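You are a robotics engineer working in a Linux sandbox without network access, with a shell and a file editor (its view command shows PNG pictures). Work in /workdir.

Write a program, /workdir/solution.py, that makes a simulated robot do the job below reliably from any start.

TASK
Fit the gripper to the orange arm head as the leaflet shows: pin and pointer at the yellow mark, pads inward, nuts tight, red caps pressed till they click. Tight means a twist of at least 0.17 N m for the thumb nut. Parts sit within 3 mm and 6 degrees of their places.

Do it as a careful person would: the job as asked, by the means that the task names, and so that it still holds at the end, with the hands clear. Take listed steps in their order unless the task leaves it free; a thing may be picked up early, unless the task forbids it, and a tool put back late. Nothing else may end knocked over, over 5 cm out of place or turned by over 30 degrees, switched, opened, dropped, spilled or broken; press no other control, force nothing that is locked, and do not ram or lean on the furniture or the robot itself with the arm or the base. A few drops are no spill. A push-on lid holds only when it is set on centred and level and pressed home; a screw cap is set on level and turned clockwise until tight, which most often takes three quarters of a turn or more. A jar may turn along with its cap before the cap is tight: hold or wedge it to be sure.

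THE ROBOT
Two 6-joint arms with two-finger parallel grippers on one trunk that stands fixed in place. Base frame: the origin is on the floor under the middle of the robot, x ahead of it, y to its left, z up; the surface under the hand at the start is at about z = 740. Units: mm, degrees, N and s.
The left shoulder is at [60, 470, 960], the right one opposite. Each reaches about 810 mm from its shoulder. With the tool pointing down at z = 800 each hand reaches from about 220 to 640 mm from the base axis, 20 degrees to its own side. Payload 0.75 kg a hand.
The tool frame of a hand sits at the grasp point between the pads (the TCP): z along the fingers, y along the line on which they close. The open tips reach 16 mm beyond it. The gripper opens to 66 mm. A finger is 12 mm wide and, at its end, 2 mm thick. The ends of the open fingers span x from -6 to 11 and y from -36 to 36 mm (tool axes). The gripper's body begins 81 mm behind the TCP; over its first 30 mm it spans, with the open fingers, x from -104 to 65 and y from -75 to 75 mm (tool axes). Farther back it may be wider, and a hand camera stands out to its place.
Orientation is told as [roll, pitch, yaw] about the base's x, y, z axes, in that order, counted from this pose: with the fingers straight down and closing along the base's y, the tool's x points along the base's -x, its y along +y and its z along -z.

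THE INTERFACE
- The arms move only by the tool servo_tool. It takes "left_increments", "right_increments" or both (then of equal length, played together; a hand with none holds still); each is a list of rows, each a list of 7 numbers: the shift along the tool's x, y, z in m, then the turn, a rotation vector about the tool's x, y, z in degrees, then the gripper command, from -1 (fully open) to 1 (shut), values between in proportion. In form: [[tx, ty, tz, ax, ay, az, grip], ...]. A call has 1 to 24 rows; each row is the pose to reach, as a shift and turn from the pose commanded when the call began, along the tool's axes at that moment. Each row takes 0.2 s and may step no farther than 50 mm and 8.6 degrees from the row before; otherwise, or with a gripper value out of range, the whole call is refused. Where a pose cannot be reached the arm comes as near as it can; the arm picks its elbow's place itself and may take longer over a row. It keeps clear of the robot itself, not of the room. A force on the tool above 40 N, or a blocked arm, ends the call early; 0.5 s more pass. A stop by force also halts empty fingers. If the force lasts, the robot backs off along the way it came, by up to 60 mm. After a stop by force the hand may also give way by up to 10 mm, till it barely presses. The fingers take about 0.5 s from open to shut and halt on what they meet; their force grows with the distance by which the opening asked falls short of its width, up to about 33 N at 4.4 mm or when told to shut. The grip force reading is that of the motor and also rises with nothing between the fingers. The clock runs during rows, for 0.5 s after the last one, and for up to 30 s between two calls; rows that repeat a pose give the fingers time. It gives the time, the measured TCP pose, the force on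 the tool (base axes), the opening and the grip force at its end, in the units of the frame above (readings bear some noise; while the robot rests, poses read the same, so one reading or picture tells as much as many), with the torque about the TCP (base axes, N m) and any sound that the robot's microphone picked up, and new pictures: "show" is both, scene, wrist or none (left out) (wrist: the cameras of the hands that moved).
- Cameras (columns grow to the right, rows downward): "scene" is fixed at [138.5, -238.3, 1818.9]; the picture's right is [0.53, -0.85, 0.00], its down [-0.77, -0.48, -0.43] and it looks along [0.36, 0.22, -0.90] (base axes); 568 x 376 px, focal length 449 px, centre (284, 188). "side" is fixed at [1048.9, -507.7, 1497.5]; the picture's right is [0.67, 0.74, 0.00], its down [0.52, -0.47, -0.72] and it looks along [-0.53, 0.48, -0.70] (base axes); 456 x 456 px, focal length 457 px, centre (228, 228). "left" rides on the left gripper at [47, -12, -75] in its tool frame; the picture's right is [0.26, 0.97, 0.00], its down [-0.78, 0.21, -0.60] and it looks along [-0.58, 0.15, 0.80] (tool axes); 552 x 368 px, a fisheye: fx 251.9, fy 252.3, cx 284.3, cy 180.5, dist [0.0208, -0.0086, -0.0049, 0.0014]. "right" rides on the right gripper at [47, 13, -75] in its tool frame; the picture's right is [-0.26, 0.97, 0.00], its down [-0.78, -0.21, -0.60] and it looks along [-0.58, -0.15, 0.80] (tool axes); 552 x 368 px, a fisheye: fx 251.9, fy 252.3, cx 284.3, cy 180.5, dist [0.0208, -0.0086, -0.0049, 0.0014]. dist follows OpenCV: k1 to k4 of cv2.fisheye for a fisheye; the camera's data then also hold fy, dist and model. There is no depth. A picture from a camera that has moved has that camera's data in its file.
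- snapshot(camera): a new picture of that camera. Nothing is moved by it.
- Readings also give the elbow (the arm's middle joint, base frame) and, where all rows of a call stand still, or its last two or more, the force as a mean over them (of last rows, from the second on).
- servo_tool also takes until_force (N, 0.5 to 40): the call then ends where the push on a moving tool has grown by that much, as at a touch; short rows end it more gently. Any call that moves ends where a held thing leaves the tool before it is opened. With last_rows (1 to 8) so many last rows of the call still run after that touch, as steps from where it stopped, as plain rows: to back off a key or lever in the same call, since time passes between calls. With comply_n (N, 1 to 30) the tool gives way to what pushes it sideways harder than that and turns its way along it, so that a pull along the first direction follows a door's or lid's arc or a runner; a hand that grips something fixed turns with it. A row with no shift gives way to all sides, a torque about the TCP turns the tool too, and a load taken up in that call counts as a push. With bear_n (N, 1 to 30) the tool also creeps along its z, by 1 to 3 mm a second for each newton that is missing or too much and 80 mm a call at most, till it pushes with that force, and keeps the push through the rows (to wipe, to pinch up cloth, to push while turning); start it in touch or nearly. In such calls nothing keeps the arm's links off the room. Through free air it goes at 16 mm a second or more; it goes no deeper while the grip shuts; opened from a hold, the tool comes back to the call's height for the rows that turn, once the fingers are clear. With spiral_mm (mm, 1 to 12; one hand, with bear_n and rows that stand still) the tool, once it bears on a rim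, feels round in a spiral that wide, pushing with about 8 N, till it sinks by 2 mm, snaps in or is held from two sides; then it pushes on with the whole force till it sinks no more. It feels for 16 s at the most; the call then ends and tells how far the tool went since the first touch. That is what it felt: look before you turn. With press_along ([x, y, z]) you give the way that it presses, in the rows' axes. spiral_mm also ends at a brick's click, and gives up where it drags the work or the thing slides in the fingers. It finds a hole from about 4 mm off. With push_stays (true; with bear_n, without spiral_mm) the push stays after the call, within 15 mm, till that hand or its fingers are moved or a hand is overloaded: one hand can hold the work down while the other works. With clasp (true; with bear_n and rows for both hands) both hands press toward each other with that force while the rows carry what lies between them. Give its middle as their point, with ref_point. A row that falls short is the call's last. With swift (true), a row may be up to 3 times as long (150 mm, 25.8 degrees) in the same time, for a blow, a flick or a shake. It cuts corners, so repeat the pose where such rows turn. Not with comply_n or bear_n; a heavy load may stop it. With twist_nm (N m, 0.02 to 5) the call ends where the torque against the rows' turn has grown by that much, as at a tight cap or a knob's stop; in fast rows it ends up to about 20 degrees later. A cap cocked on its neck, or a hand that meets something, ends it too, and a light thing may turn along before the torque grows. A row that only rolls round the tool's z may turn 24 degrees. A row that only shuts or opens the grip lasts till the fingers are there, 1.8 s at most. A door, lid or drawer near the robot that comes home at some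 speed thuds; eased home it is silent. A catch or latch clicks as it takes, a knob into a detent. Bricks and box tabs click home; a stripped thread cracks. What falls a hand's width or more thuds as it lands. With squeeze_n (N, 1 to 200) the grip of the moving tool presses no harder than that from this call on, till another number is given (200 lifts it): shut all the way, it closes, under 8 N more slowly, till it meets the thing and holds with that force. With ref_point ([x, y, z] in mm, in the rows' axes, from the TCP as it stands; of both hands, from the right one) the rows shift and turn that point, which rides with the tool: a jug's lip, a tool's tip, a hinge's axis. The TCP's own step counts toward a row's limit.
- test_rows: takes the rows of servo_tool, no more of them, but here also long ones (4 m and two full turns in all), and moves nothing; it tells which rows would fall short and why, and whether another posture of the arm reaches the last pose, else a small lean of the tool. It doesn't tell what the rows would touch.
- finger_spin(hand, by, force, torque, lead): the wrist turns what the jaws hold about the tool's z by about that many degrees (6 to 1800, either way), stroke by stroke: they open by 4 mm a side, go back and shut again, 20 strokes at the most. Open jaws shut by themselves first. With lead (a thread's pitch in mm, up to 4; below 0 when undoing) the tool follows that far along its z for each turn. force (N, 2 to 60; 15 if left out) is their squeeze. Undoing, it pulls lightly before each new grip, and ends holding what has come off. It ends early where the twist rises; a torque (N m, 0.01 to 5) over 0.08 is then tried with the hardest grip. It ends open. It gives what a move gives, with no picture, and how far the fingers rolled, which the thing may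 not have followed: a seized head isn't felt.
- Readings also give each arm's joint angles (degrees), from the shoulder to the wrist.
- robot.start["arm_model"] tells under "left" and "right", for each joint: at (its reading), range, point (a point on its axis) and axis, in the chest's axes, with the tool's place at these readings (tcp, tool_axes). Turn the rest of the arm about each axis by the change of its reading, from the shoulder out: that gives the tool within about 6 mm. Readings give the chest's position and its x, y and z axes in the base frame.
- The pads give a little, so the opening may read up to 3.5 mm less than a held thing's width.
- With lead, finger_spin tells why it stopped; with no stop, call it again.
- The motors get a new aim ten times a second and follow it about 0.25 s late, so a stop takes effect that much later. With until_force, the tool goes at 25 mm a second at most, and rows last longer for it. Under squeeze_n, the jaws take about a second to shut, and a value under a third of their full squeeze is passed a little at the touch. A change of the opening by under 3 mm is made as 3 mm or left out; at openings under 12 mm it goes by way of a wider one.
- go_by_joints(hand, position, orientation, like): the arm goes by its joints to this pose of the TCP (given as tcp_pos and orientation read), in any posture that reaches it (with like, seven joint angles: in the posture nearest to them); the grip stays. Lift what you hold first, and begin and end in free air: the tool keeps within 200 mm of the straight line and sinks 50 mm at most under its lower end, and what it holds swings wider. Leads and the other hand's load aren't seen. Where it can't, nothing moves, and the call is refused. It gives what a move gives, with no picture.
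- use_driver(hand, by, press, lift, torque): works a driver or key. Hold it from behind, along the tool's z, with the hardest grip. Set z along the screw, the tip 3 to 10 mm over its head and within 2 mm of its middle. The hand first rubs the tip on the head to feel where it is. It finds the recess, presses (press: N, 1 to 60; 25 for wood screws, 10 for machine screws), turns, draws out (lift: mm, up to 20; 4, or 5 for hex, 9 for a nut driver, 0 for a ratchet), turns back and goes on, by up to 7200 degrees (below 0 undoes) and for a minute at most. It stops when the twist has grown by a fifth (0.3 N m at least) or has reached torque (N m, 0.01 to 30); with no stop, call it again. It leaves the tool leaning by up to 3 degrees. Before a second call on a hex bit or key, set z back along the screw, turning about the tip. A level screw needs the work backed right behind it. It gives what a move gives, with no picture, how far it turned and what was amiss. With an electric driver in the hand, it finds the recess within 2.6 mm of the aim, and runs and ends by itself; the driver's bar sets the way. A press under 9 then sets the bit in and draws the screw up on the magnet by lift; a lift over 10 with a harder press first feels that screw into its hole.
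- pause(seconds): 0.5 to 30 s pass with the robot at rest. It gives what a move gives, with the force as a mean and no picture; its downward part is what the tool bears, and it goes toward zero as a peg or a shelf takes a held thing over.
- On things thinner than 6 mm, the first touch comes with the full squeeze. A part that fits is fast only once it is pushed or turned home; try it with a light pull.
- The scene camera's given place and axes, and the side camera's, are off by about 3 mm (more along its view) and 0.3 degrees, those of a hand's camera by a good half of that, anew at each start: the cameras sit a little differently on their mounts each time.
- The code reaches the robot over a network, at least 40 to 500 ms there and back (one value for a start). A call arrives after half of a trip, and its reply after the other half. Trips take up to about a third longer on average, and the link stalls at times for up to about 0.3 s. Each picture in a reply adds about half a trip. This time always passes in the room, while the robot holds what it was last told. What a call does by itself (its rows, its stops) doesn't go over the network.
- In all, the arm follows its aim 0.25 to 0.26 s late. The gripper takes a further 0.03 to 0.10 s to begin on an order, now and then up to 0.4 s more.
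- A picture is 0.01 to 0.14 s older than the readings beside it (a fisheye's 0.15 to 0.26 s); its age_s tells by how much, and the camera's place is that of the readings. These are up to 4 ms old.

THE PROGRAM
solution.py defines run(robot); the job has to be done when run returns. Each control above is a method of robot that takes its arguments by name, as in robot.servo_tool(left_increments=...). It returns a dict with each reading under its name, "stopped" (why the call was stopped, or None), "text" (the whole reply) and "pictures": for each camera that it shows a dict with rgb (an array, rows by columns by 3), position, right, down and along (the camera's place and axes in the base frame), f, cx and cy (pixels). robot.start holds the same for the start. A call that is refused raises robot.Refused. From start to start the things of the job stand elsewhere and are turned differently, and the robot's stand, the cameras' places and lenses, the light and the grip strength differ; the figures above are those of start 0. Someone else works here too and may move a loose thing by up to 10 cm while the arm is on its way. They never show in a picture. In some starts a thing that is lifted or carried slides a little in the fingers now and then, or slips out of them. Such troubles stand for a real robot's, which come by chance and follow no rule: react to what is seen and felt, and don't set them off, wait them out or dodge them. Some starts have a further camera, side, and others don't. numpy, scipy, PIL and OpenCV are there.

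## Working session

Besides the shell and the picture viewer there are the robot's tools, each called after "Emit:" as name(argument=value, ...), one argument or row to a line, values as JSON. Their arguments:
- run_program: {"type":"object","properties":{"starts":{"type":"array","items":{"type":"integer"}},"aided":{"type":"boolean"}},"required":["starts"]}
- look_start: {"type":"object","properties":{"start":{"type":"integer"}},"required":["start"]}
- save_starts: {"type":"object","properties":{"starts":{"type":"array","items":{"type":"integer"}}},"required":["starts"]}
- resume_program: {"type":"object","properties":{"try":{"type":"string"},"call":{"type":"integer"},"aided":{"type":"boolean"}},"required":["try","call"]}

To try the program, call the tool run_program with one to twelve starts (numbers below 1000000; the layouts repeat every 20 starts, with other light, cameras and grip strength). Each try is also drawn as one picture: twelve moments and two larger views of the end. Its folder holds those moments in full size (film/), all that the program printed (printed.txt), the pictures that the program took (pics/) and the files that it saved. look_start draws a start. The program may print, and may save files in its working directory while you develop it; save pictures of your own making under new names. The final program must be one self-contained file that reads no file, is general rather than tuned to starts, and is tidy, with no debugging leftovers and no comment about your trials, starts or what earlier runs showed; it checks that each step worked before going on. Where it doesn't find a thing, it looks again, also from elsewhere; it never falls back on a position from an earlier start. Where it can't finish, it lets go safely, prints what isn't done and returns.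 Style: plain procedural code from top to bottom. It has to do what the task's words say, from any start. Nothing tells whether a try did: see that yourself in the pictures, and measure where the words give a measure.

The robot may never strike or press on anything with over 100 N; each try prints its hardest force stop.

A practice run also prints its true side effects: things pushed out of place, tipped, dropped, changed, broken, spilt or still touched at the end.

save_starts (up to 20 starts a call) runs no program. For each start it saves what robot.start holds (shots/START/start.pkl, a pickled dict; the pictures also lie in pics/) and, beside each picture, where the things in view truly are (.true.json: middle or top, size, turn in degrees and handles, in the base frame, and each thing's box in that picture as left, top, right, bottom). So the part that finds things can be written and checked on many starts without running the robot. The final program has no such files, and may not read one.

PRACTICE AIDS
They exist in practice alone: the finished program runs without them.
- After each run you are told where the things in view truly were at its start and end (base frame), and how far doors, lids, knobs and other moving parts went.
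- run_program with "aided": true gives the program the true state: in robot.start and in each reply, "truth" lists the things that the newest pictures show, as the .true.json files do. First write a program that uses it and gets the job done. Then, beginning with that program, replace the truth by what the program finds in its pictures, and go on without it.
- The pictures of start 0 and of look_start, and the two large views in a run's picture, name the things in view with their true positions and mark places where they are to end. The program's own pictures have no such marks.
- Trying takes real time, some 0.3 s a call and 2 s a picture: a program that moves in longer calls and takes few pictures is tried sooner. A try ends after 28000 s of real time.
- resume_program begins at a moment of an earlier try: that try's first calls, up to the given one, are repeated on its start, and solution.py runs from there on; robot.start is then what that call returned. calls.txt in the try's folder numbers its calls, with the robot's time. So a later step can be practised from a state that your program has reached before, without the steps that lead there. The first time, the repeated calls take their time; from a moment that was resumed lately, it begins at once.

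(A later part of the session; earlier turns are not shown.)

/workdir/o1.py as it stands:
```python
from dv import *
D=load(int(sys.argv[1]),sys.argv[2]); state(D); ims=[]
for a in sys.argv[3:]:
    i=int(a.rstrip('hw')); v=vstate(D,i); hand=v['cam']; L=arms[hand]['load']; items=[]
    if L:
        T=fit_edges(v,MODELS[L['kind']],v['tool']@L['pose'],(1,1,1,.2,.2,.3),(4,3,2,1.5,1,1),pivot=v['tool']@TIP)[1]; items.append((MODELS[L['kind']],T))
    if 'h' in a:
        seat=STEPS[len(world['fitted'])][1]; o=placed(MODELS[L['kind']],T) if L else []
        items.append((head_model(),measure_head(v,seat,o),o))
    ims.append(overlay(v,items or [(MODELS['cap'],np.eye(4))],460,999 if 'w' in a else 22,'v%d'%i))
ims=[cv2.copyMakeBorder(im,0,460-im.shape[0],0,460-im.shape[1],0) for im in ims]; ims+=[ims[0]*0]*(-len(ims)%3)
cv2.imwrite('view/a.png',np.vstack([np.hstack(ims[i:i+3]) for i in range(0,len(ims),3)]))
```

Emit:
run_program(
  starts=[40,41,42,43,44,47,50,51,52,53,57,58],
  aided=true,
)

```text
start 40: the program ran to its end; ended at 682 s after 357 calls; force stops 0; side effects: none; picture: runs/020_start40/film.png
truly, at the start (base frame, mm): centring ring middle [383.0, 213.0, 752.0], turned -4.0 degrees; index pin middle [349.0, 80.0, 752.0], turned 15.0 degrees; adaptor plate middle [497.0, 274.0, 746.0], turned 117.0 degrees; gripper body middle [695.0, 284.0, 774.0], turned 88.0 degrees; thick washer middle [403.0, -392.0, 744.0], turned 147.0 degrees; gripper finger middle [316.0, -68.0, 767.0], turned 42.0 degrees; thick washer middle [476.0, -186.0, 744.0], turned 58.0 degrees; gripper finger middle [657.0, -334.0, 767.0], turned 176.0 degrees; thumb nut middle [532.0, -152.0, 752.0], turned 5.0 degrees; lock cap middle [569.0, -275.0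, 748.0], turned 131.0 degrees; thumb nut middle [484.0, -257.0, 752.0], turned -85.0 degrees; lock cap middle [461.0, -388.0, 748.0], turned -167.0 degrees
truly, at the end (base frame, mm): centring ring middle [490.0, 20.0, 839.0], turned 59.0 degrees; index pin middle [490.0, -15.0, 838.0], turned 77.0 degrees; adaptor plate middle [490.0, 21.0, 846.0], turned -90.0 degrees; gripper body middle [490.0, 14.0, 886.0], turned -90.0 degrees; thick washer middle [490.0, 80.0, 864.0], turned 163.0 degrees; gripper finger middle [316.0, -68.0, 767.0], turned 42.0 degrees; thick washer middle [490.0, -40.0, 864.0], turned 99.0 degrees; gripper finger middle [657.0, -334.0, 767.0], turned 176.0 degrees; thumb nut middle [672.0, -41.0, 752.0], turned 167.0 degrees; lock cap middle [569.0, -275.0, 748.0], turned 131.0 degrees; thumb nut middle [484.0, -257.0, 752.0], turned -85.0 degrees; lock cap middle [461.0, -388.0, 748.0], turned -167.0 degrees
Trying again: the ring is not where it was seen
Trying again: the fingers did not get down to the body
Trying again: the nut is not on its stud
Trying again: the nut is not on its stud
Not done: nut, nut, finger, finger, cap, cap (the nut is not on its stud)
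calls 357 views 79 cpu 138 time 682.1 settle [1.44 0.81]

start 41: the program ran to its end; ended at 647 s after 277 calls; force stops 0; side effects: head washer0 is still touched; picture: runs/020_start41/film.png
truly, at the start (base frame, mm): centring ring middle [350.0, 70.0, 752.0], turned -65.0 degrees; index pin middle [349.0, 145.0, 752.0], turned 88.0 degrees; adaptor plate middle [464.0, 229.0, 746.0], turned 165.0 degrees; gripper body middle [656.0, 268.0, 774.0], turned 23.0 degrees; thick washer middle [341.0, -36.0, 744.0], turned -48.0 degrees; gripper finger middle [597.0, -291.0, 767.0], turned 18.0 degrees; thick washer middle [594.0, -227.0, 744.0], turned -67.0 degrees; gripper finger middle [317.0, -126.0, 767.0], turned -129.0 degrees; thumb nut middle [442.0, -161.0, 752.0], turned -10.0 degrees; lock cap middle [676.0, -173.0, 748.0], turned -147.0 degrees; thumb nut middle [533.0, -182.0, 752.0], turned -175.0 degrees; lock cap middle [426.0, -227.0, 748.0], turned -124.0 degrees
truly, at the end (base frame, mm): centring ring middle [490.0, 20.0, 839.0], turned -3.0 degrees; index pin middle [490.0, -15.0, 838.0], turned 29.0 degrees; adaptor plate middle [489.0, 20.0, 846.0], turned -90.0 degrees; gripper body middle [490.0, 13.0, 886.0], turned -90.0 degrees; thick washer middle [107.0, -228.0, 1029.0], turned -52.0 degrees; gripper finger middle [597.0, -291.0, 767.0], turned 18.0 degrees; thick washer middle [490.0, -40.0, 864.0], turned 176.0 degrees; gripper finger middle [317.0, -126.0, 767.0], turned -129.0 degrees; thumb nut middle [442.0, -161.0, 752.0], turned -10.0 degrees; lock cap middle [676.0, -173.0, 748.0], turned -147.0 degrees; thumb nut middle [533.0, -182.0, 752.0], turned -175.0 degrees; lock cap middle [426.0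, -227.0, 748.0], turned -124.0 degrees
Trying again: the washer does not show in its seat
Trying again: the washer does not go into its seat
Trying again: there is no place to set the washer down
Trying again: there is no place to set the washer down
Not done: washer, washer, nut, nut, finger, finger, cap, cap (there is no place to set the washer down)
calls 277 views 57 cpu 93 time 646.8 settle [1.61 0.87]

start 42: the program ran to its end; ended at 584 s after 343 calls; force stops 0; side effects: none; picture: runs/020_start42/film.png
truly, at the start (base frame, mm): centring ring middle [377.0, 360.0, 752.0], turned -46.0 degrees; index pin middle [380.0, 186.0, 752.0], turned -113.0 degrees; adaptor plate middle [524.0, 230.0, 746.0], turned -147.0 degrees; gripper body middle [730.0, 330.0, 774.0], turned 173.0 degrees; thick washer middle [325.0, 80.0, 744.0], turned 124.0 degrees; gripper finger middle [645.0, -229.0, 767.0], turned -109.0 degrees; thick washer middle [303.0, -219.0, 744.0], turned 72.0 degrees; gripper finger middle [426.0, -150.0, 767.0], turned 129.0 degrees; thumb nut middle [550.0, -155.0, 752.0], turned -77.0 degrees; lock cap middle [479.0, -116.0, 748.0], turned 111.0 degrees; thumb nut middle [344.0, -354.0, 752.0], turned -54.0 degrees; lock cap middle [606.0, -154.0, 748.0], turned -136.0 degrees
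truly, at the end (base frame, mm): centring ring middle [490.0, 20.0, 839.0], turned 14.0 degrees; adaptor plate middle [490.0, 21.0, 846.0], turned -90.0 degrees; gripper body middle [489.0, 14.0, 886.0], turned -90.0 degrees; thick washer middle [490.0, -40.0, 864.0], turned 109.0 degrees; gripper finger middle [645.0, -229.0, 767.0], turned -109.0 degrees; thick washer middle [490.0, 80.0, 864.0], turned 101.0 degrees; gripper finger middle [426.0, -150.0, 767.0], turned 129.0 degrees; thumb nut middle [704.0, -178.0, 752.0], turned -42.0 degrees; lock cap middle [479.0, -116.0, 748.0], turned 111.0 degrees; thumb nut middle [344.0, -354.0, 752.0], turned -54.0 degrees; lock cap middle [585.0, -237.0, 749.0], turned -144.0 degrees
Trying again: the body is not where it was seen
Trying again: the nut is not on its stud
Trying again: the nut is not on its stud
Not done: nut, nut, finger, finger, cap, cap (the nut is not on its stud)
calls 343 views 72 cpu 106 time 583.7 settle [1.89 1.12]

start 43: the program ran to its end; ended at 601 s after 283 calls; force stops 0; side effects: none; picture: runs/020_start43/film.png
truly, at the start (base frame, mm): centring ring middle [367.0, -91.0, 752.0], turned -111.0 degrees; index pin middle [278.0, 243.0, 752.0], turned 72.0 degrees; adaptor plate middle [367.0, 294.0, 746.0], turned 99.0 degrees; gripper body middle [555.0, 299.0, 774.0], turned 53.0 degrees; thick washer middle [289.0, 78.0, 744.0], turned 173.0 degrees; gripper finger middle [465.0, -230.0, 767.0], turned 150.0 degrees; thick washer middle [245.0, -17.0, 744.0], turned -164.0 degrees; gripper finger middle [578.0, -79.0, 767.0], turned 133.0 degrees; thumb nut middle [455.0, -90.0, 752.0], turned -89.0 degrees; lock cap middle [596.0, -151.0,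 748.0], turned -133.0 degrees; thumb nut middle [328.0, -236.0, 752.0], turned -111.0 degrees; lock cap middle [533.0, -277.0, 748.0], turned 77.0 degrees
truly, at the end (base frame, mm): centring ring middle [440.0, 70.0, 839.0], turned -115.0 degrees; index pin middle [440.0, 35.0, 838.0], turned 151.0 degrees; adaptor plate middle [440.0, 70.0, 846.0], turned -90.0 degrees; gripper body middle [440.0, 64.0, 886.0], turned -90.0 degrees; thick washer middle [440.0, 10.0, 864.0], turned 157.0 degrees; gripper finger middle [465.0, -230.0, 767.0], turned 150.0 degrees; thick washer middle [440.0, 130.0, 864.0], turned 150.0 degrees; gripper finger middle [578.0, -79.0, 767.0], turned 133.0 degrees; thumb nut middle [381.0, 304.0, 752.0], turned -29.0 degrees; lock cap middle [596.0, -151.0, 748.0], turned -133.0 degrees; thumb nut middle [328.0, -236.0, 752.0], turned -111.0 degrees; lock cap middle [533.0, -277.0, 748.0], turned 77.0 degrees
Trying again: the nut is not on its stud
Trying again: the nut is not on its stud
Not done: nut, nut, finger, finger, cap, cap (the nut is not on its stud)
calls 283 views 61 cpu 83 time 600.9 settle [1.83 0.9 ]

start 44: the program ran to its end; ended at 227 s after 96 calls; force stops 0; side effects: none; picture: runs/020_start44/film.png
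truly, at the start (base frame, mm): centring ring middle [453.0, 259.0, 752.0], turned 70.0 degrees; index pin middle [411.0, 216.0, 752.0], turned 142.0 degrees; adaptor plate middle [412.0, 416.0, 746.0], turned 1.0 degrees; gripper body middle [626.0, 242.0, 774.0], turned 86.0 degrees; thick washer middle [288.0, 138.0, 744.0], turned -47.0 degrees; gripper finger middle [631.0, -358.0, 767.0], turned 101.0 degrees; thick washer middle [346.0, -78.0, 744.0], turned 104.0 degrees; gripper finger middle [482.0, -236.0, 767.0], turned -176.0 degrees; thumb nut middle [555.0, -124.0, 752.0], turned -34.0 degrees; lock cap middle [622.0, -163.0, 748.0], turned -42.0 degrees; thumb nut middle [600.0, -211.0, 752.0], turned -39.0 degrees; lock cap middle [510.0, -301.0, 748.0], turned 121.0 degrees
truly, at the end (base frame, mm): centring ring middle [453.0, 259.0, 752.0], turned 70.0 degrees; index pin middle [495.0, -18.0, 846.0], turned 46.0 degrees; adaptor plate middle [412.0, 416.0, 746.0], turned 1.0 degrees; gripper body middle [626.0, 242.0, 774.0], turned 86.0 degrees; thick washer middle [288.0, 138.0, 744.0], turned -47.0 degrees; gripper finger middle [631.0, -358.0, 767.0], turned 101.0 degrees; thick washer middle [346.0, -78.0, 744.0], turned 104.0 degrees; gripper finger middle [482.0, -236.0, 767.0], turned -176.0 degrees; thumb nut middle [555.0, -124.0, 752.0], turned -34.0 degrees; lock cap middle [622.0, -163.0, 748.0], turned -42.0 degrees; thumb nut middle [600.0, -211.0, 752.0], turned -39.0 degrees; lock cap middle [510.0, -301.0, 748.0], turned 121.0 degrees
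Trying again: the left arm was stopped: stopped in row 16 (left hand): the held thing left the tool; the commanded pose is now the measured one
Trying again: no hand can take and fit the pin
Trying again: no hand can take and fit the pin
Trying again: no hand can take and fit the pin
Not done: pin, ring, plate, body, washer, washer, nut, nut, finger, finger, cap, cap (no hand can take and fit the pin)
calls 96 views 26 cpu 75 time 226.8 settle [1.   1.27]

start 47: the program ran to its end; ended at 1640 s after 737 calls; force stops 0; side effects: none; picture: runs/020_start47/film.png
truly, at the start (base frame, mm): centring ring middle [329.0, 116.0, 752.0], turned -101.0 degrees; index pin middle [329.0, 250.0, 752.0], turned -56.0 degrees; adaptor plate middle [420.0, 207.0, 746.0], turned -86.0 degrees; gripper body middle [571.0, 252.0, 774.0], turned -63.0 degrees; thick washer middle [570.0, -177.0, 744.0], turned 66.0 degrees; gripper finger middle [348.0, -308.0, 767.0], turned -2.0 degrees; thick washer middle [388.0, -395.0, 744.0], turned -7.0 degrees; gripper finger middle [407.0, -178.0, 767.0], turned -100.0 degrees; thumb nut middle [472.0, -227.0, 752.0], turned 55.0 degrees; lock cap middle [519.0, -213.0, 748.0], turned -10.0 degrees; thumb nut middle [473.0, -447.0, 752.0], turned -179.0 degrees; lock cap middle [573.0, -346.0, 748.0], turned -166.0 degrees
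truly, at the end (base frame, mm): centring ring middle [490.0, -30.0, 839.0], turned -116.0 degrees; index pin middle [490.0, -65.0, 838.0], turned 57.0 degrees; adaptor plate middle [490.0, -30.0, 846.0], turned -90.0 degrees; gripper body middle [490.0, -36.0, 886.0], turned -90.0 degrees; thick washer middle [490.0, -90.0, 864.0], turned 92.0 degrees; gripper finger middle [525.0, -29.0, 927.0], turned -93.0 degrees; thick washer middle [501.0, 19.0, 864.0], turned 62.0 degrees; gripper finger middle [455.0, -30.0, 927.0], turned 89.0 degrees; thumb nut middle [490.0, 30.0, 881.0], turned -1.0 degrees; lock cap middle [447.0, -29.0, 921.0], turned -40.0 degrees; thumb nut middle [490.0, -90.0, 881.0], turned -121.0 degrees; lock cap middle [533.0, -29.0, 921.0], turned -170.0 degrees
Trying again: the nut is not where it was seen
Trying again: the nut is not tight
calls 737 views 101 cpu 141 time 1639.5 settle [0.93 0.87]

start 50: the program ran to its end; ended at 1212 s after 502 calls; force stops 0; side effects: none; picture: runs/020_start50/film.png
truly, at the start (base frame, mm): centring ring middle [348.0, -6.0, 752.0], turned 175.0 degrees; index pin middle [304.0, 156.0, 752.0], turned -84.0 degrees; adaptor plate middle [411.0, 225.0, 746.0], turned 166.0 degrees; gripper body middle [692.0, 219.0, 774.0], turned 168.0 degrees; thick washer middle [360.0, -362.0, 744.0], turned -147.0 degrees; gripper finger middle [367.0, -285.0, 767.0], turned -159.0 degrees; thick washer middle [390.0, -233.0, 744.0], turned -79.0 degrees; gripper finger middle [502.0, -334.0, 767.0], turned -28.0 degrees; thumb nut middle [380.0, -160.0, 752.0], turned 170.0 degrees; lock cap middle [532.0, -179.0, 748.0], turned 51.0 degrees; thumb nut middle [549.0, -271.0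, 752.0], turned 67.0 degrees; lock cap middle [444.0, -191.0, 748.0], turned -30.0 degrees
truly, at the end (base frame, mm): centring ring middle [490.0, 20.0, 839.0], turned 146.0 degrees; index pin middle [490.0, -15.0, 838.0], turned -10.0 degrees; adaptor plate middle [491.0, 20.0, 846.0], turned -90.0 degrees; gripper body middle [692.0, 219.0, 774.0], turned 168.0 degrees; thick washer middle [360.0, -362.0, 744.0], turned -147.0 degrees; gripper finger middle [367.0, -285.0, 767.0], turned -159.0 degrees; thick washer middle [390.0, -233.0, 744.0], turned -79.0 degrees; gripper finger middle [502.0, -334.0, 767.0], turned -28.0 degrees; thumb nut middle [380.0, -160.0, 752.0], turned 170.0 degrees; lock cap middle [532.0, -179.0, 748.0], turned 51.0 degrees; thumb nut middle [549.0, -271.0, 752.0], turned 67.0 degrees; lock cap middle [444.0, -191.0, 748.0], turned -30.0 degrees
Trying again: the plate does not show in its seat
Trying again: the plate was not found
Trying again: the plate was not found
Trying again: the plate was not found
Not done: plate, body, washer, washer, nut, nut, finger, finger, cap, cap (the plate was not found)
calls 502 views 132 cpu 536 time 1212.3 settle [1.8  1.13]

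start 51: the program ran to its end; ended at 1765 s after 800 calls; force stops 0; side effects: none; picture: runs/020_start51/film.png
truly, at the start (base frame, mm): centring ring middle [539.0, 251.0, 752.0], turned 67.0 degrees; index pin middle [337.0, 78.0, 752.0], turned -14.0 degrees; adaptor plate middle [385.0, 462.0, 746.0], turned 91.0 degrees; gripper body middle [516.0, 355.0, 774.0], turned -180.0 degrees; thick washer middle [370.0, -205.0, 744.0], turned 151.0 degrees; gripper finger middle [365.0, -112.0, 767.0], turned -74.0 degrees; thick washer middle [425.0, -153.0, 744.0], turned -131.0 degrees; gripper finger middle [652.0, -49.0, 767.0], turned -80.0 degrees; thumb nut middle [440.0, -75.0, 752.0], turned -93.0 degrees; lock cap middle [613.0, -111.0, 748.0], turned -9.0 degrees; thumb nut middle [419.0, -294.0, 752.0], turned 71.0 degrees; lock cap middle [475.0, -204.0, 748.0], turned 36.0 degrees
truly, at the end (base frame, mm): centring ring middle [490.0, 120.0, 839.0], turned 117.0 degrees; index pin middle [490.0, 85.0, 838.0], turned -14.0 degrees; adaptor plate middle [490.0, 120.0, 846.0], turned -90.0 degrees; gripper body middle [490.0, 113.0, 886.0], turned -91.0 degrees; thick washer middle [490.0, 180.0, 864.0], turned -166.0 degrees; gripper finger middle [525.0, 120.0, 927.0], turned -91.0 degrees; thick washer middle [490.0, 60.0, 864.0], turned 116.0 degrees; gripper finger middle [455.0, 120.0, 927.0], turned 89.0 degrees; thumb nut middle [490.0, 60.0, 881.0], turned -110.0 degrees; lock cap middle [533.0, 120.0, 921.0], turned -99.0 degrees; thumb nut middle [490.0, 180.0, 881.0], turned 121.0 degrees; lock cap middle [447.0, 121.0, 921.0], turned -72.0 degrees
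Trying again: the plate is not between the fingers
Trying again: the fingers did not get down to the finger
Trying again: the cap cannot be fitted as it is held
calls 800 views 119 cpu 178 time 1765.0 settle [1.02 0.92]

start 52: the program ran to its end; ended at 1246 s after 471 calls; force stops 0; side effects: none; picture: runs/020_start52/film.png
truly, at the start (base frame, mm): centring ring middle [371.0, 276.0, 752.0], turned -60.0 degrees; index pin middle [424.0, 283.0, 752.0], turned 1.0 degrees; adaptor plate middle [391.0, 423.0, 746.0], turned -32.0 degrees; gripper body middle [584.0, 336.0, 774.0], turned -121.0 degrees; thick washer middle [549.0, -264.0, 744.0], turned 74.0 degrees; gripper finger middle [369.0, 149.0, 767.0], turned 158.0 degrees; thick washer middle [344.0, 30.0, 744.0], turned -23.0 degrees; gripper finger middle [449.0, -345.0, 767.0], turned 165.0 degrees; thumb nut middle [315.0, -64.0, 752.0], turned 179.0 degrees; lock cap middle [614.0, -99.0, 748.0], turned -140.0 degrees; thumb nut middle [457.0, -173.0, 752.0], turned -171.0 degrees; lock cap middle [486.0, -216.0, 748.0], turned 18.0 degrees
truly, at the end (base frame, mm): centring ring middle [491.0, 71.0, 841.0], turned -135.0 degrees; index pin middle [490.0, 35.0, 838.0], turned 46.0 degrees; adaptor plate middle [391.0, 423.0, 746.0], turned -32.0 degrees; gripper body middle [584.0, 336.0, 774.0], turned -121.0 degrees; thick washer middle [549.0, -264.0, 744.0], turned 74.0 degrees; gripper finger middle [369.0, 149.0, 767.0], turned 158.0 degrees; thick washer middle [344.0, 30.0, 744.0], turned -23.0 degrees; gripper finger middle [449.0, -345.0, 767.0], turned 165.0 degrees; thumb nut middle [315.0, -64.0, 752.0], turned 179.0 degrees; lock cap middle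 [614.0, -99.0, 748.0], turned -140.0 degrees; thumb nut middle [457.0, -173.0, 752.0], turned -171.0 degrees; lock cap middle [486.0, -216.0, 748.0], turned 18.0 degrees
Trying again: the ring does not show in its seat
Trying again: the ring was not found
Trying again: the ring was not found
Trying again: the ring was not found
Not done: ring, plate, body, washer, washer, nut, nut, finger, finger, cap, cap (the ring was not found)
calls 471 views 125 cpu 532 time 1246.3 settle [2.2  1.32]

start 53: the program ran to its end; ended at 512 s after 224 calls; force stops 0; side effects: none; picture: runs/020_start53/film.png
truly, at the start (base frame, mm): centring ring middle [394.0, -70.0, 752.0], turned -128.0 degrees; index pin middle [349.0, 59.0, 752.0], turned -78.0 degrees; adaptor plate middle [442.0, 193.0, 746.0], turned 97.0 degrees; gripper body middle [632.0, 242.0, 774.0], turned 31.0 degrees; thick washer middle [717.0, -223.0, 744.0], turned 172.0 degrees; gripper finger middle [373.0, -320.0, 767.0], turned -33.0 degrees; thick washer middle [415.0, -204.0, 744.0], turned -172.0 degrees; gripper finger middle [564.0, -197.0, 767.0], turned -141.0 degrees; thumb nut middle [469.0, -200.0, 752.0], turned 77.0 degrees; lock cap middle [549.0, -253.0, 748.0], turned 2.0 degrees; thumb nut middle [526.0, -316.0, 752.0], turned 126.0 degrees; lock cap middle [692.0, -283.0, 748.0], turned 37.0 degrees
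truly, at the end (base frame, mm): centring ring middle [540.0, -30.0, 839.0], turned -84.0 degrees; index pin middle [540.0, -65.0, 838.0], turned 178.0 degrees; adaptor plate middle [433.0, 281.0, 746.0], turned 121.0 degrees; gripper body middle [632.0, 242.0, 774.0], turned 31.0 degrees; thick washer middle [717.0, -223.0, 744.0], turned 172.0 degrees; gripper finger middle [373.0, -320.0, 767.0], turned -33.0 degrees; thick washer middle [415.0, -204.0, 744.0], turned -172.0 degrees; gripper finger middle [564.0, -197.0, 767.0], turned -141.0 degrees; thumb nut middle [469.0, -200.0, 752.0], turned 77.0 degrees; lock cap middle [549.0, -253.0, 748.0], turned 2.0 degrees; thumb nut middle [526.0, -316.0, 752.0], turned 126.0 degrees; lock cap middle [692.0, -283.0, 748.0], turned 37.0 degrees
Trying again: the pin does not go into its seat
Trying again: the left hand has no clear way
Trying again: the left hand has no clear way
Trying again: the left hand has no clear way
Trying again: the left hand has no clear way
Not done: plate, body, washer, washer, nut, nut, finger, finger, cap, cap (the left hand has no clear way)
calls 224 views 43 cpu 74 time 512.0 settle [2.26 1.04]

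start 57: the program ran to its end; ended at 557 s after 248 calls; force stops 0; side effects: none; picture: runs/020_start57/film.png
truly, at the start (base frame, mm): centring ring middle [316.0, 187.0, 752.0], turned 16.0 degrees; index pin middle [427.0, 402.0, 752.0], turned -20.0 degrees; adaptor plate middle [504.0, 250.0, 746.0], turned -125.0 degrees; gripper body middle [709.0, 285.0, 774.0], turned 147.0 degrees; thick washer middle [389.0, 200.0, 744.0], turned -160.0 degrees; gripper finger middle [350.0, -224.0, 767.0], turned -57.0 degrees; thick washer middle [308.0, 83.0, 744.0], turned 27.0 degrees; gripper finger middle [363.0, -377.0, 767.0], turned -90.0 degrees; thumb nut middle [332.0, -76.0, 752.0], turned 163.0 degrees; lock cap middle [503.0, -220.0, 748.0], turned 86.0 degrees; thumb nut middle [330.0, -127.0, 752.0], turned -166.0 degrees; lock cap middle [495.0, -302.0, 748.0], turned 166.0 degrees
truly, at the end (base frame, mm): centring ring middle [490.0, 20.0, 839.0], turned 91.0 degrees; adaptor plate middle [490.0, 20.0, 846.0], turned -90.0 degrees; gripper body middle [709.0, 285.0, 774.0], turned 147.0 degrees; thick washer middle [389.0, 200.0, 744.0], turned -160.0 degrees; gripper finger middle [350.0, -224.0, 767.0], turned -57.0 degrees; thick washer middle [308.0, 83.0, 744.0], turned 27.0 degrees; gripper finger middle [363.0, -377.0, 767.0], turned -90.0 degrees; thumb nut middle [332.0, -76.0, 752.0], turned 163.0 degrees; lock cap middle [503.0, -220.0, 748.0], turned 86.0 degrees; thumb nut middle [330.0, -127.0, 752.0], turned -166.0 degrees; lock cap middle [495.0, -302.0, 748.0], turned 166.0 degrees
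Trying again: the body was not seen from close by
Trying again: the body was not seen from close by
Trying again: the body was not seen from close by
Trying again: the body was not seen from close by
Not done: body, washer, washer, nut, nut, finger, finger, cap, cap (the body was not seen from close by)
calls 248 views 65 cpu 159 time 556.9 settle [2.27 1.39]

start 58: the program ran to its end; ended at 1263 s after 535 calls; force stops 1, the hardest at 44 N; side effects: none; picture: runs/020_start58/film.png
truly, at the start (base frame, mm): centring ring middle [399.0, -36.0, 752.0], turned 119.0 degrees; index pin middle [366.0, 91.0, 752.0], turned -111.0 degrees; adaptor plate middle [453.0, 246.0, 746.0], turned 127.0 degrees; gripper body middle [651.0, 137.0, 774.0], turned 19.0 degrees; thick washer middle [425.0, -310.0, 744.0], turned -38.0 degrees; gripper finger middle [682.0, -397.0, 767.0], turned 8.0 degrees; thick washer middle [594.0, -286.0, 744.0], turned -147.0 degrees; gripper finger middle [395.0, -254.0, 767.0], turned 76.0 degrees; thumb nut middle [472.0, -200.0, 752.0], turned -130.0 degrees; lock cap middle [534.0, -324.0, 748.0], turned -127.0 degrees; thumb nut middle [618.0, -358.0, 752.0], turned -54.0 degrees; lock cap middle [556.0, -474.0, 748.0], turned 12.0 degrees
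truly, at the end (base frame, mm): centring ring middle [540.0, -80.0, 839.0], turned 119.0 degrees; index pin middle [540.0, -115.0, 838.0], turned 172.0 degrees; adaptor plate middle [539.0, -80.0, 846.0], turned -90.0 degrees; gripper body middle [651.0, 137.0, 774.0], turned 19.0 degrees; thick washer middle [425.0, -310.0, 744.0], turned -38.0 degrees; gripper finger middle [682.0, -397.0, 767.0], turned 8.0 degrees; thick washer middle [594.0, -286.0, 744.0], turned -147.0 degrees; gripper finger middle [395.0, -254.0, 767.0], turned 76.0 degrees; thumb nut middle [472.0, -200.0, 752.0], turned -130.0 degrees; lock cap middle [534.0, -324.0, 748.0], turned -127.0 degrees; thumb nut middle [618.0, -358.0, 752.0], turned -54.0 degrees; lock cap middle [556.0, -474.0, 748.0], turned 12.0 degrees
Trying again: the fingers did not get down to the pin
Trying again: the plate does not show in its seat
Trying again: the plate was not found
Trying again: the plate was not found
Trying again: the plate was not found
Not done: plate, body, washer, washer, nut, nut, finger, finger, cap, cap (the plate was not found)
calls 535 views 138 cpu 525 time 1263.2 settle [1.52 0.93]
```

```bash
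cd /workdir; grep -v "sight_head\|note_parts" runs/020_start40/log.txt | cut -c1-230 | tail -48
```

```text
 262 load v59 f0.54 (tight 0.54 wide 0.65) [ 0.2 -0.3 -0.1 -0.   0.   0. ] w20.9 t1.3 TRUE 490 -39 865 y100 t1
 262 measure_head f0.63 [-0.4  1.2 -0.5 -0.1 -0.2  0.2]
 265 measure_head f0.74 [-0.3  0.   0.6 -0.6  0.  -0. ]
 265 locate v60 0.83 [ 0.  -0.   0.6 -0.   0.   0. ]TRUE 490 -40 864 y99 t0
 268 choose ==== washer <401.6 -393.5 740.0 y-0.0 t0.0> right lean0 cost4.4 RELAY<330.0 20.0 740.0 y0.0 t0.0> t529
 272 part v62 0.92 [-0.2  0.6  0.2 -0.  -0.  -0. ]
 278 load v63 f0.78 (tight 0.59 wide 0.78) [-0.2  2.2  1.   0.1 -3.9  0. ] w20.4 t3.6 TRUE 402 -391 774 y148 t0
 281 load v64 f0.73 (tight 0.73 wide 0.80) [ 0.2  0.1 -0.2  0.   0.  -0. ] w20.4 t0.4 TRUE 328 24 764 y179 t3
 284 lower 2.0 -> 3.0 xy[0.6 0.2]
 285 bear 4 N t1.9 [-0.1  0.1 -1.8 -0.   0.   0. ] F[-4.3 -7.5  6.2]TRUE 333 21 745 y178 t3
 292 choose ==== washer <332.4 23.8 740.0 y-0.0 t0.0> left lean16 cost0.5  t576
 296 part v66 0.81 [ 0.2  0.5  0.1  0.  -0.  -0. ]
 303 load v67 f0.81 (tight 0.81 wide 0.79) [-0.2  2.2  0.5  0.   0.  -0. ] w20.9 t0.2 TRUE 334 22 774 y178 t0
 307 load v68 f0.76 (tight 0.76 wide 0.77) [-0.1  0.   0.2  0.   0.  -0. ] w20.9 t0.2 TRUE 489 78 888 y163 t0
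 307 measure_head f0.68 [ 0.5  0.2 -0.4  0.1 -0.3 -0. ]
 312 lower 14.0 -> 14.3 xy[ 0.  -0.1]
 313 bear 5 N t1.9 [  1.    0.4 -13.4  -0.2  -0.5   0.1] F[ 0.7 -0.9 11.2]TRUE 491 80 865 y163 t0
 314 load v69 f0.50 (tight 0.50 wide 0.55) [-0.2  0.1 -0.3 -0.  -0.   0. ] w20.9 t0.6 TRUE 491 80 865 y163 t0
 314 measure_head f0.64 [ 0.6 -0.2 -0.4 -0.1 -0.3  0. ]
 317 measure_head f0.73 [ 0.1 -0.   0.1  0.1 -0.3  0.1]
 317 locate v70 0.79 [ 0.1  0.1  0.8 -0.   0.  -0. ]TRUE 490 80 864 y163 t0
 322 choose ==== nut <530.1 -152.6 740.1 y-0.0 t0.0> right lean24 cost0.8  t626
 325 part v72 0.94 [-0.1  0.2 -0.1 -0.   0.  -0. ]
 332 load v73 f0.74 (tight 0.74 wide 0.78) [ 1.   2.2  0.   0.   0.  -0. ] w23.0 t0.1 TRUE 530 -151 780 y5 t0
 336 load v74 f0.79 (tight 0.79 wide 0.81) [ 0.2  0.1 -0.3  0.   0.  -0. ] w23.0 t0.3 TRUE 492 -39 895 y5 t1
 336 measure_head f0.71 [-0.1  0.5  0.6 -0.3  0.   0.1]
 341 lower 5.0 -> 8.2 xy[0.8 0.2]
 342 bear 5 N t1.9 [ 0.2  0.1 -0.1  0.  -0.1 -0. ] F[-1.1 -1.4  6.4]TRUE 492 -37 889 y5 t1
 343 load v75 f0.79 (tight 0.79 wide 0.81) [ 0.1  0.1 -0.1  0.   0.  -0. ] w23.0 t0.4 TRUE 492 -37 889 y5 t1
 343 measure_head f0.71 [-0.3  0.4  0.5 -0.4 -0.   0. ]
 344 turn 40 Mz0.10 w23.0 TRUE 495 -40 889 y-35 t1
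 345   [heard] thud
 346 longest_stroke left 40 lean 31
 346 longest_stroke right 136 lean 31
 349 measure_head f0.70 [-0.6  1.2 -0.1 -0.2 -0.1 -0. ]
 349 locate v76 0.11 [ 0.  -0.   7.2  0.   0.   0. ]TRUE 672 -41 752 y167 t90
349 Trying again: the nut is not on its stud
 349 longest_stroke left 40 lean 31
 349 longest_stroke right 136 lean 31
 352 measure_head f0.71 [-0.5  1.   0.6 -0.4  0.1 -0.2]
 352 locate v77 0.11 [-0.   0.   5.3 -0.   0.   0. ]TRUE 672 -41 752 y167 t90
352 Trying again: the nut is not on its stud
 352 longest_stroke left 40 lean 31
 352 longest_stroke right 136 lean 31
 355 measure_head f0.68 [-0.5  0.6  0.5 -0.5  0.2 -0.1]
 355 locate v78 0.10 [-0.   0.   5.3 -0.   0.   0. ]TRUE 672 -41 752 y167 t90
355 Not done: nut, nut, finger, finger, cap, cap (the nut is not on its stud)
357 calls 357 views 79 cpu 138 time 682.1 settle [1.44 0.81]
```

```bash
cd /workdir && for s in 42 43 47 51; do echo "=== $s"; grep -A15 "choose ==== nut" runs/020_start$s/log.txt | grep -v "note_parts\|longest" | cut -c1-200 | head -44; done
```

```text
=== 42
 306 choose ==== nut <550.7 -153.7 740.1 y-0.0 t0.0> right lean24 cost0.8  t531
 310 part v65 0.91 [-0.4  0.1  0.1  0.   0.  -0. ]
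 318 load v66 f0.74 (tight 0.74 wide 0.80) [ 1.1  1.7 -0.3  0.   0.  -0. ] w22.7 t0.2 TRUE 550 -155 781 y-77 t0
 322 load v67 f0.80 (tight 0.80 wide 0.83) [ 0.2  0.1 -0.5  0.   0.  -0. ] w22.7 t0.1 TRUE 491 -39 896 y-77 t0
 322 measure_head f0.72 [-0.1  1.3  0.2 -0.1 -0.4 -0.1]
 327 lower 5.0 -> 8.8 xy[ 0.2 -0.4]
 328 bear 5 N t1.8 [ 0.4  1.   0.1  0.3 -0.2 -0. ] F[-0.3 -0.4  6.1]TRUE 492 -37 889 y-77 t1
 329 load v68 f0.81 (tight 0.81 wide 0.83) [ 0.   0.  -0.1  0.   0.  -0. ] w22.7 t1.1 TRUE 492 -37 889 y-77 t1
 329 measure_head f0.68 [ 0.5  0.6  0.1 -0.1 -0.3  0.3]
 330 turn 40 Mz0.07 w22.7 TRUE 495 -39 889 y-117 t1
 331   [heard] thud
 335 measure_head f0.67 [-0.4  0.5  0.8 -0.4  0.  -0.2]
 335 locate v69 0.11 [-0.   0.   7.2  0.  -0.1 -0. ]TRUE 704 -178 752 y-42 t90
335 Trying again: the nut is not on its stud
=== 43
 247 choose ==== nut <455.0 -96.7 740.1 y-0.0 t0.0> right lean24 cost0.9  t536
 252 part v54 0.92 [-0.   0.4  0.3  0.   0.  -0. ]
 257 load v55 f0.80 (tight 0.80 wide 0.81) [ 1.4  0.6 -0.1 -0.   0.   0. ] w23.2 t0.2 TRUE 455 -88 782 y-89 t0
 262 load v56 f0.82 (tight 0.82 wide 0.81) [ 0.2  0.  -0.2 -0.   0.   0. ] w23.2 t0.3 TRUE 440 12 894 y-105 t0
 262 measure_head f0.72 [-0.6 -0.   0.5 -0.2 -0.2 -0.1]
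 267 lower 5.0 -> 8.2 xy[0.5 1.7]
 268 bear 5 N t2.1 [ 2.1  2.8 -0.2  0.7 -0.6 -0. ] F[0.5 1.3 9.2]TRUE 439 16 889 y-105 t1
 269 load v57 f0.82 (tight 0.82 wide 0.84) [ 0.  -0.1 -0.1  0.   0.  -0. ] w23.2 t0.9 TRUE 439 16 889 y-105 t1
 269 measure_head f0.71 [-0.2 -0.2  0.6 -0.1 -0.2 -0.1]
 270 turn 40 Mz0.10 w23.2 TRUE 443 15 889 y-144 t1
 275 measure_head f0.78 [-0.5  1.   0.5 -0.3 -0.1 -0.3]
 275 locate v58 0.10 [ 0.  -0.   7.8  0.   0.   0. ]TRUE 328 -236 752 y-111 t0
275 Trying again: the nut is not on its stud
=== 47
 271 choose ==== nut <473.3 -225.0 740.1 y-0.0 t0.0> right lean8 cost0.4  t536
 274 part v58 0.02 [ 7.4  5.3 -0.1  0.   0.  -0. ]
274 Trying again: the nut is not where it was seen
 277 choose ==== nut <474.8 -446.1 740.1 y-0.0 t0.0> right lean8 cost0.5  t549
 280 part v60 0.90 [-0.4 -0.1  0.2 -0.   0.  -0. ]
 286 load v61 f0.79 (tight 0.79 wide 0.83) [ 1.1  0.1 -0.7  0.   0.   0. ] w23.2 t0.5 TRUE 472 -449 780 y-178 t1
 291 load v62 f0.70 (tight 0.70 wide 0.74) [ 0.2  0.  -0.5  0.   0.  -0. ] w23.2 t0.6 TRUE 489 -91 894 y-88 t0
 291 measure_head f0.66 [-0.3  0.   0.9 -0.6 -0.4 -0.1]
 296 lower 5.0 -> 7.6 xy[ 0.2 -0.7]
 297 bear 5 N t1.9 [-0.   0.   0.1  0.   0.  -0. ] F[1.8 2.4 5.8]TRUE 490 -90 888 y-90 t0
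 298 load v63 f0.69 (tight 0.69 wide 0.72) [ 0.2  0.1 -0.3 -0.   0.   0. ] w23.2 t0.5 TRUE 490 -90 888 y-90 t0
 298 measure_head f0.66 [-0.4  0.2  1.1 -0.7 -0.3 -0.1]
 299 turn 40 Mz0.10 w23.2 TRUE 490 -90 888 y-129 t0
 304 measure_head f0.68 [ 0.1  0.5  1.1 -0.7 -0.   0. ]
 304 locate v64 0.74 [ 0.1 -0.3  6.4  0.2  0.1  0. ]TRUE 490 -90 888 y-129 t0
 308 turn 176 Mz0.08 w22.8 TRUE 490 -90 888 y57 t0
 312 turn 176 Mz0.08 w22.8 TRUE 490 -90 887 y-119 t0
--
 445 choose ==== nut <512.0 -165.7 740.1 y-0.0 t0.0> right lean31 cost2.1  t985
 449 part v69 0.91 [-0.4  0.4  0.6 -0.   0.  -0. ]
 456 load v70 f0.86 (tight 0.86 wide 0.88) [-0.4  0.1  0.4  0.  -0.  -0. ] w23.2 t0.7 TRUE 510 -168 779 y59 t0
 461 load v71 f0.84 (tight 0.84 wide 0.85) [-0.   0.   0.3  0.  -0.  -0. ] w23.2 t0.6 TRUE 489 30 894 y44 t0
 461 measure_head f0.64 [-0.1  0.5 -0.8 -0.4  0.1 -0.1]
 463 lower 5.0 -> 8.7 xy[-0.2 -0.5]
 464 bear 5 N t1.9 [ 0.   0.   0.   0.1  0.  -0. ] F[-2.2 -3.4  6. ]TRUE 490 30 888 y44 t0
 465 load v72 f0.82 (tight 0.82 wide 0.83) [ 0. -0.  0.  0. -0. -0.] w23.2 t0.4 TRUE 490 30 888 y44 t0
 465 measure_head f0.66 [ 0.3  0.7 -0.6 -0.4  0.1 -0.1]
 466 turn 40 Mz0.04 w23.2 TRUE 490 30 888 y5 t0
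 473 measure_head f0.78 [ 0.5 -0.7 -0.1  0.2  0.1 -0.1]
 473 locate v73 0.86 [-0.1  0.   7.2  0.  -0.1  0. ]TRUE 490 30 888 y5 t0
 478 turn 120 Mz0.10 w22.8 TRUE 490 30 888 y-117 t0
 483 turn 120 Mz0.10 w22.8 TRUE 490 30 887 y123 t0
=== 51
 273 choose ==== nut <442.3 -77.1 740.1 y-0.0 t0.0> left lean31 cost1.2  t547
 278 part v64 0.89 [-0.2 -0.3  0.3 -0.   0.  -0. ]
 288 load v65 f0.80 (tight 0.80 wide 0.80) [-0.1  1.6 -0.   0.  -0.  -0.1] w22.7 t0.7 TRUE 440 -73 779 y-93 t1
 292 load v66 f0.85 (tight 0.85 wide 0.88) [ 0.1  0.  -0.   0.  -0.  -0. ] w22.7 t0.2 TRUE 491 60 895 y-78 t1
 292 measure_head f0.68 [-0.4  0.   0.3 -0.4  0.1 -0.6]
 293 lower 5.0 -> 7.6 xy[-0.1 -0.3]
 294 bear 5 N t2.0 [ 0.   0.1 -0.   0.   0.   0. ] F[-3.   0.2  4.4]TRUE 490 60 888 y-78 t0
 295 load v67 f0.85 (tight 0.85 wide 0.85) [-0.1 -0.   0.2 -0.   0.   0. ] w22.7 t0.4 TRUE 490 60 888 y-78 t0
 295 measure_head f0.74 [-0.1 -0.2  0.3 -0.4  0.1 -0.7]
 296 turn 40 Mz0.06 w22.7 TRUE 490 60 888 y-117 t0
 301 measure_head f0.81 [-0.3  0.1 -0.5 -0.2 -0.1 -0.4]
 301 locate v68 0.90 [-0.   0.1  7.8 -0.   0.  -0. ]TRUE 490 60 888 y-117 t0
 305 turn 128 Mz0.08 w22.7 TRUE 490 60 888 y116 t0
 309 turn 128 Mz0.07 w23.0 TRUE 490 60 887 y-12 t0
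--
 439 choose ==== nut <419.3 -296.9 739.9 y0.0 t0.0> right lean0 cost4.0 RELAY<330.0 0.0 740.0 y0.0 t0.0> t940
 443 part v71 0.90 [-0.4  0.2 -0.1  0.   0.   0. ]
 449 load v72 f0.81 (tight 0.81 wide 0.86) [ 0.3  1.   0.6  0.   0.  -0. ] w22.7 t0.1 TRUE 419 -294 781 y71 t0
 451 load v73 f0.81 (tight 0.81 wide 0.82) [-0.   0.   0.1 -0.   0.  -0. ] w22.7 t0.1 TRUE 328 4 772 y102 t0
 454 lower 2.0 -> 2.6 xy[-0.2 -0.7]
 455 bear 4 N t1.9 [ 0.3  0.  -1.9  0.1 -0.  -0. ] F[-1.2 -1.5  7.6]TRUE 330 1 752 y101 t0
 462 choose ==== nut <333.0 -0.4 740.0 y-0.0 t0.0> left lean0 cost0.0  t985
 466 part v75 0.89 [-0.2  0.1 -0.1 -0.   0.   0. ]
 472 load v76 f0.74 (tight 0.74 wide 0.78) [-0.   1.7 -0.7  0.   0.   0. ] w22.7 t0.4 TRUE 331 2 779 y102 t0
 477 load v77 f0.74 (tight 0.74 wide 0.77) [-0.2  0.2  0.   0.   0.   0. ] w22.7 t0.2 TRUE 491 179 895 y146 t0
 477 measure_head f0.71 [ 0.5 -0.1 -0.5  0.4  0.  -0.2]
 482 lower 5.0 -> 9.8 xy[0.6 0.3]
 483 bear 5 N t2.0 [-0.2 -0.   0.1 -0.   0.1  0. ] F[-1.3 -1.4  3.6]TRUE 491 180 889 y147 t5
 484 bear 12 N t17.6 [-0.8  0.3 -1.5 -1.5 -1.2 -1.7] F[ 5.6 -5.9 11.9]the left : [-1.2, 0.5, -1.3]TRUE 490 180 888 y147 t0
 485 load v78 f0.78 (tight 0.78 wide 0.80) [ 0.2 -0.  -0.2 -0.   0.  -0. ] w22.7 t1.6 TRUE 490 180 888 y147 t0
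 485 measure_head f0.78 [ 0.5  0.  -0.6  0.5  0.  -0.2]
 486 turn 40 Mz0.07 w22.7 TRUE 490 180 888 y109 t0
 491 measure_head f0.71 [ 0.5 -0.1 -0.4  0.4  0.2 -0.4]
 491 locate v79 0.81 [-0.1  0.1  6.2 -0.  -0.1 -0. ]TRUE 490 180 888 y104 t0
 495 turn 176 Mz0.11 w22.7 TRUE 490 180 888 y-73 t0
```

```bash
cd /workdir && python o1.py 20 40 73 74h 75h 74hw 67 68h
```

```text
(no output)
```

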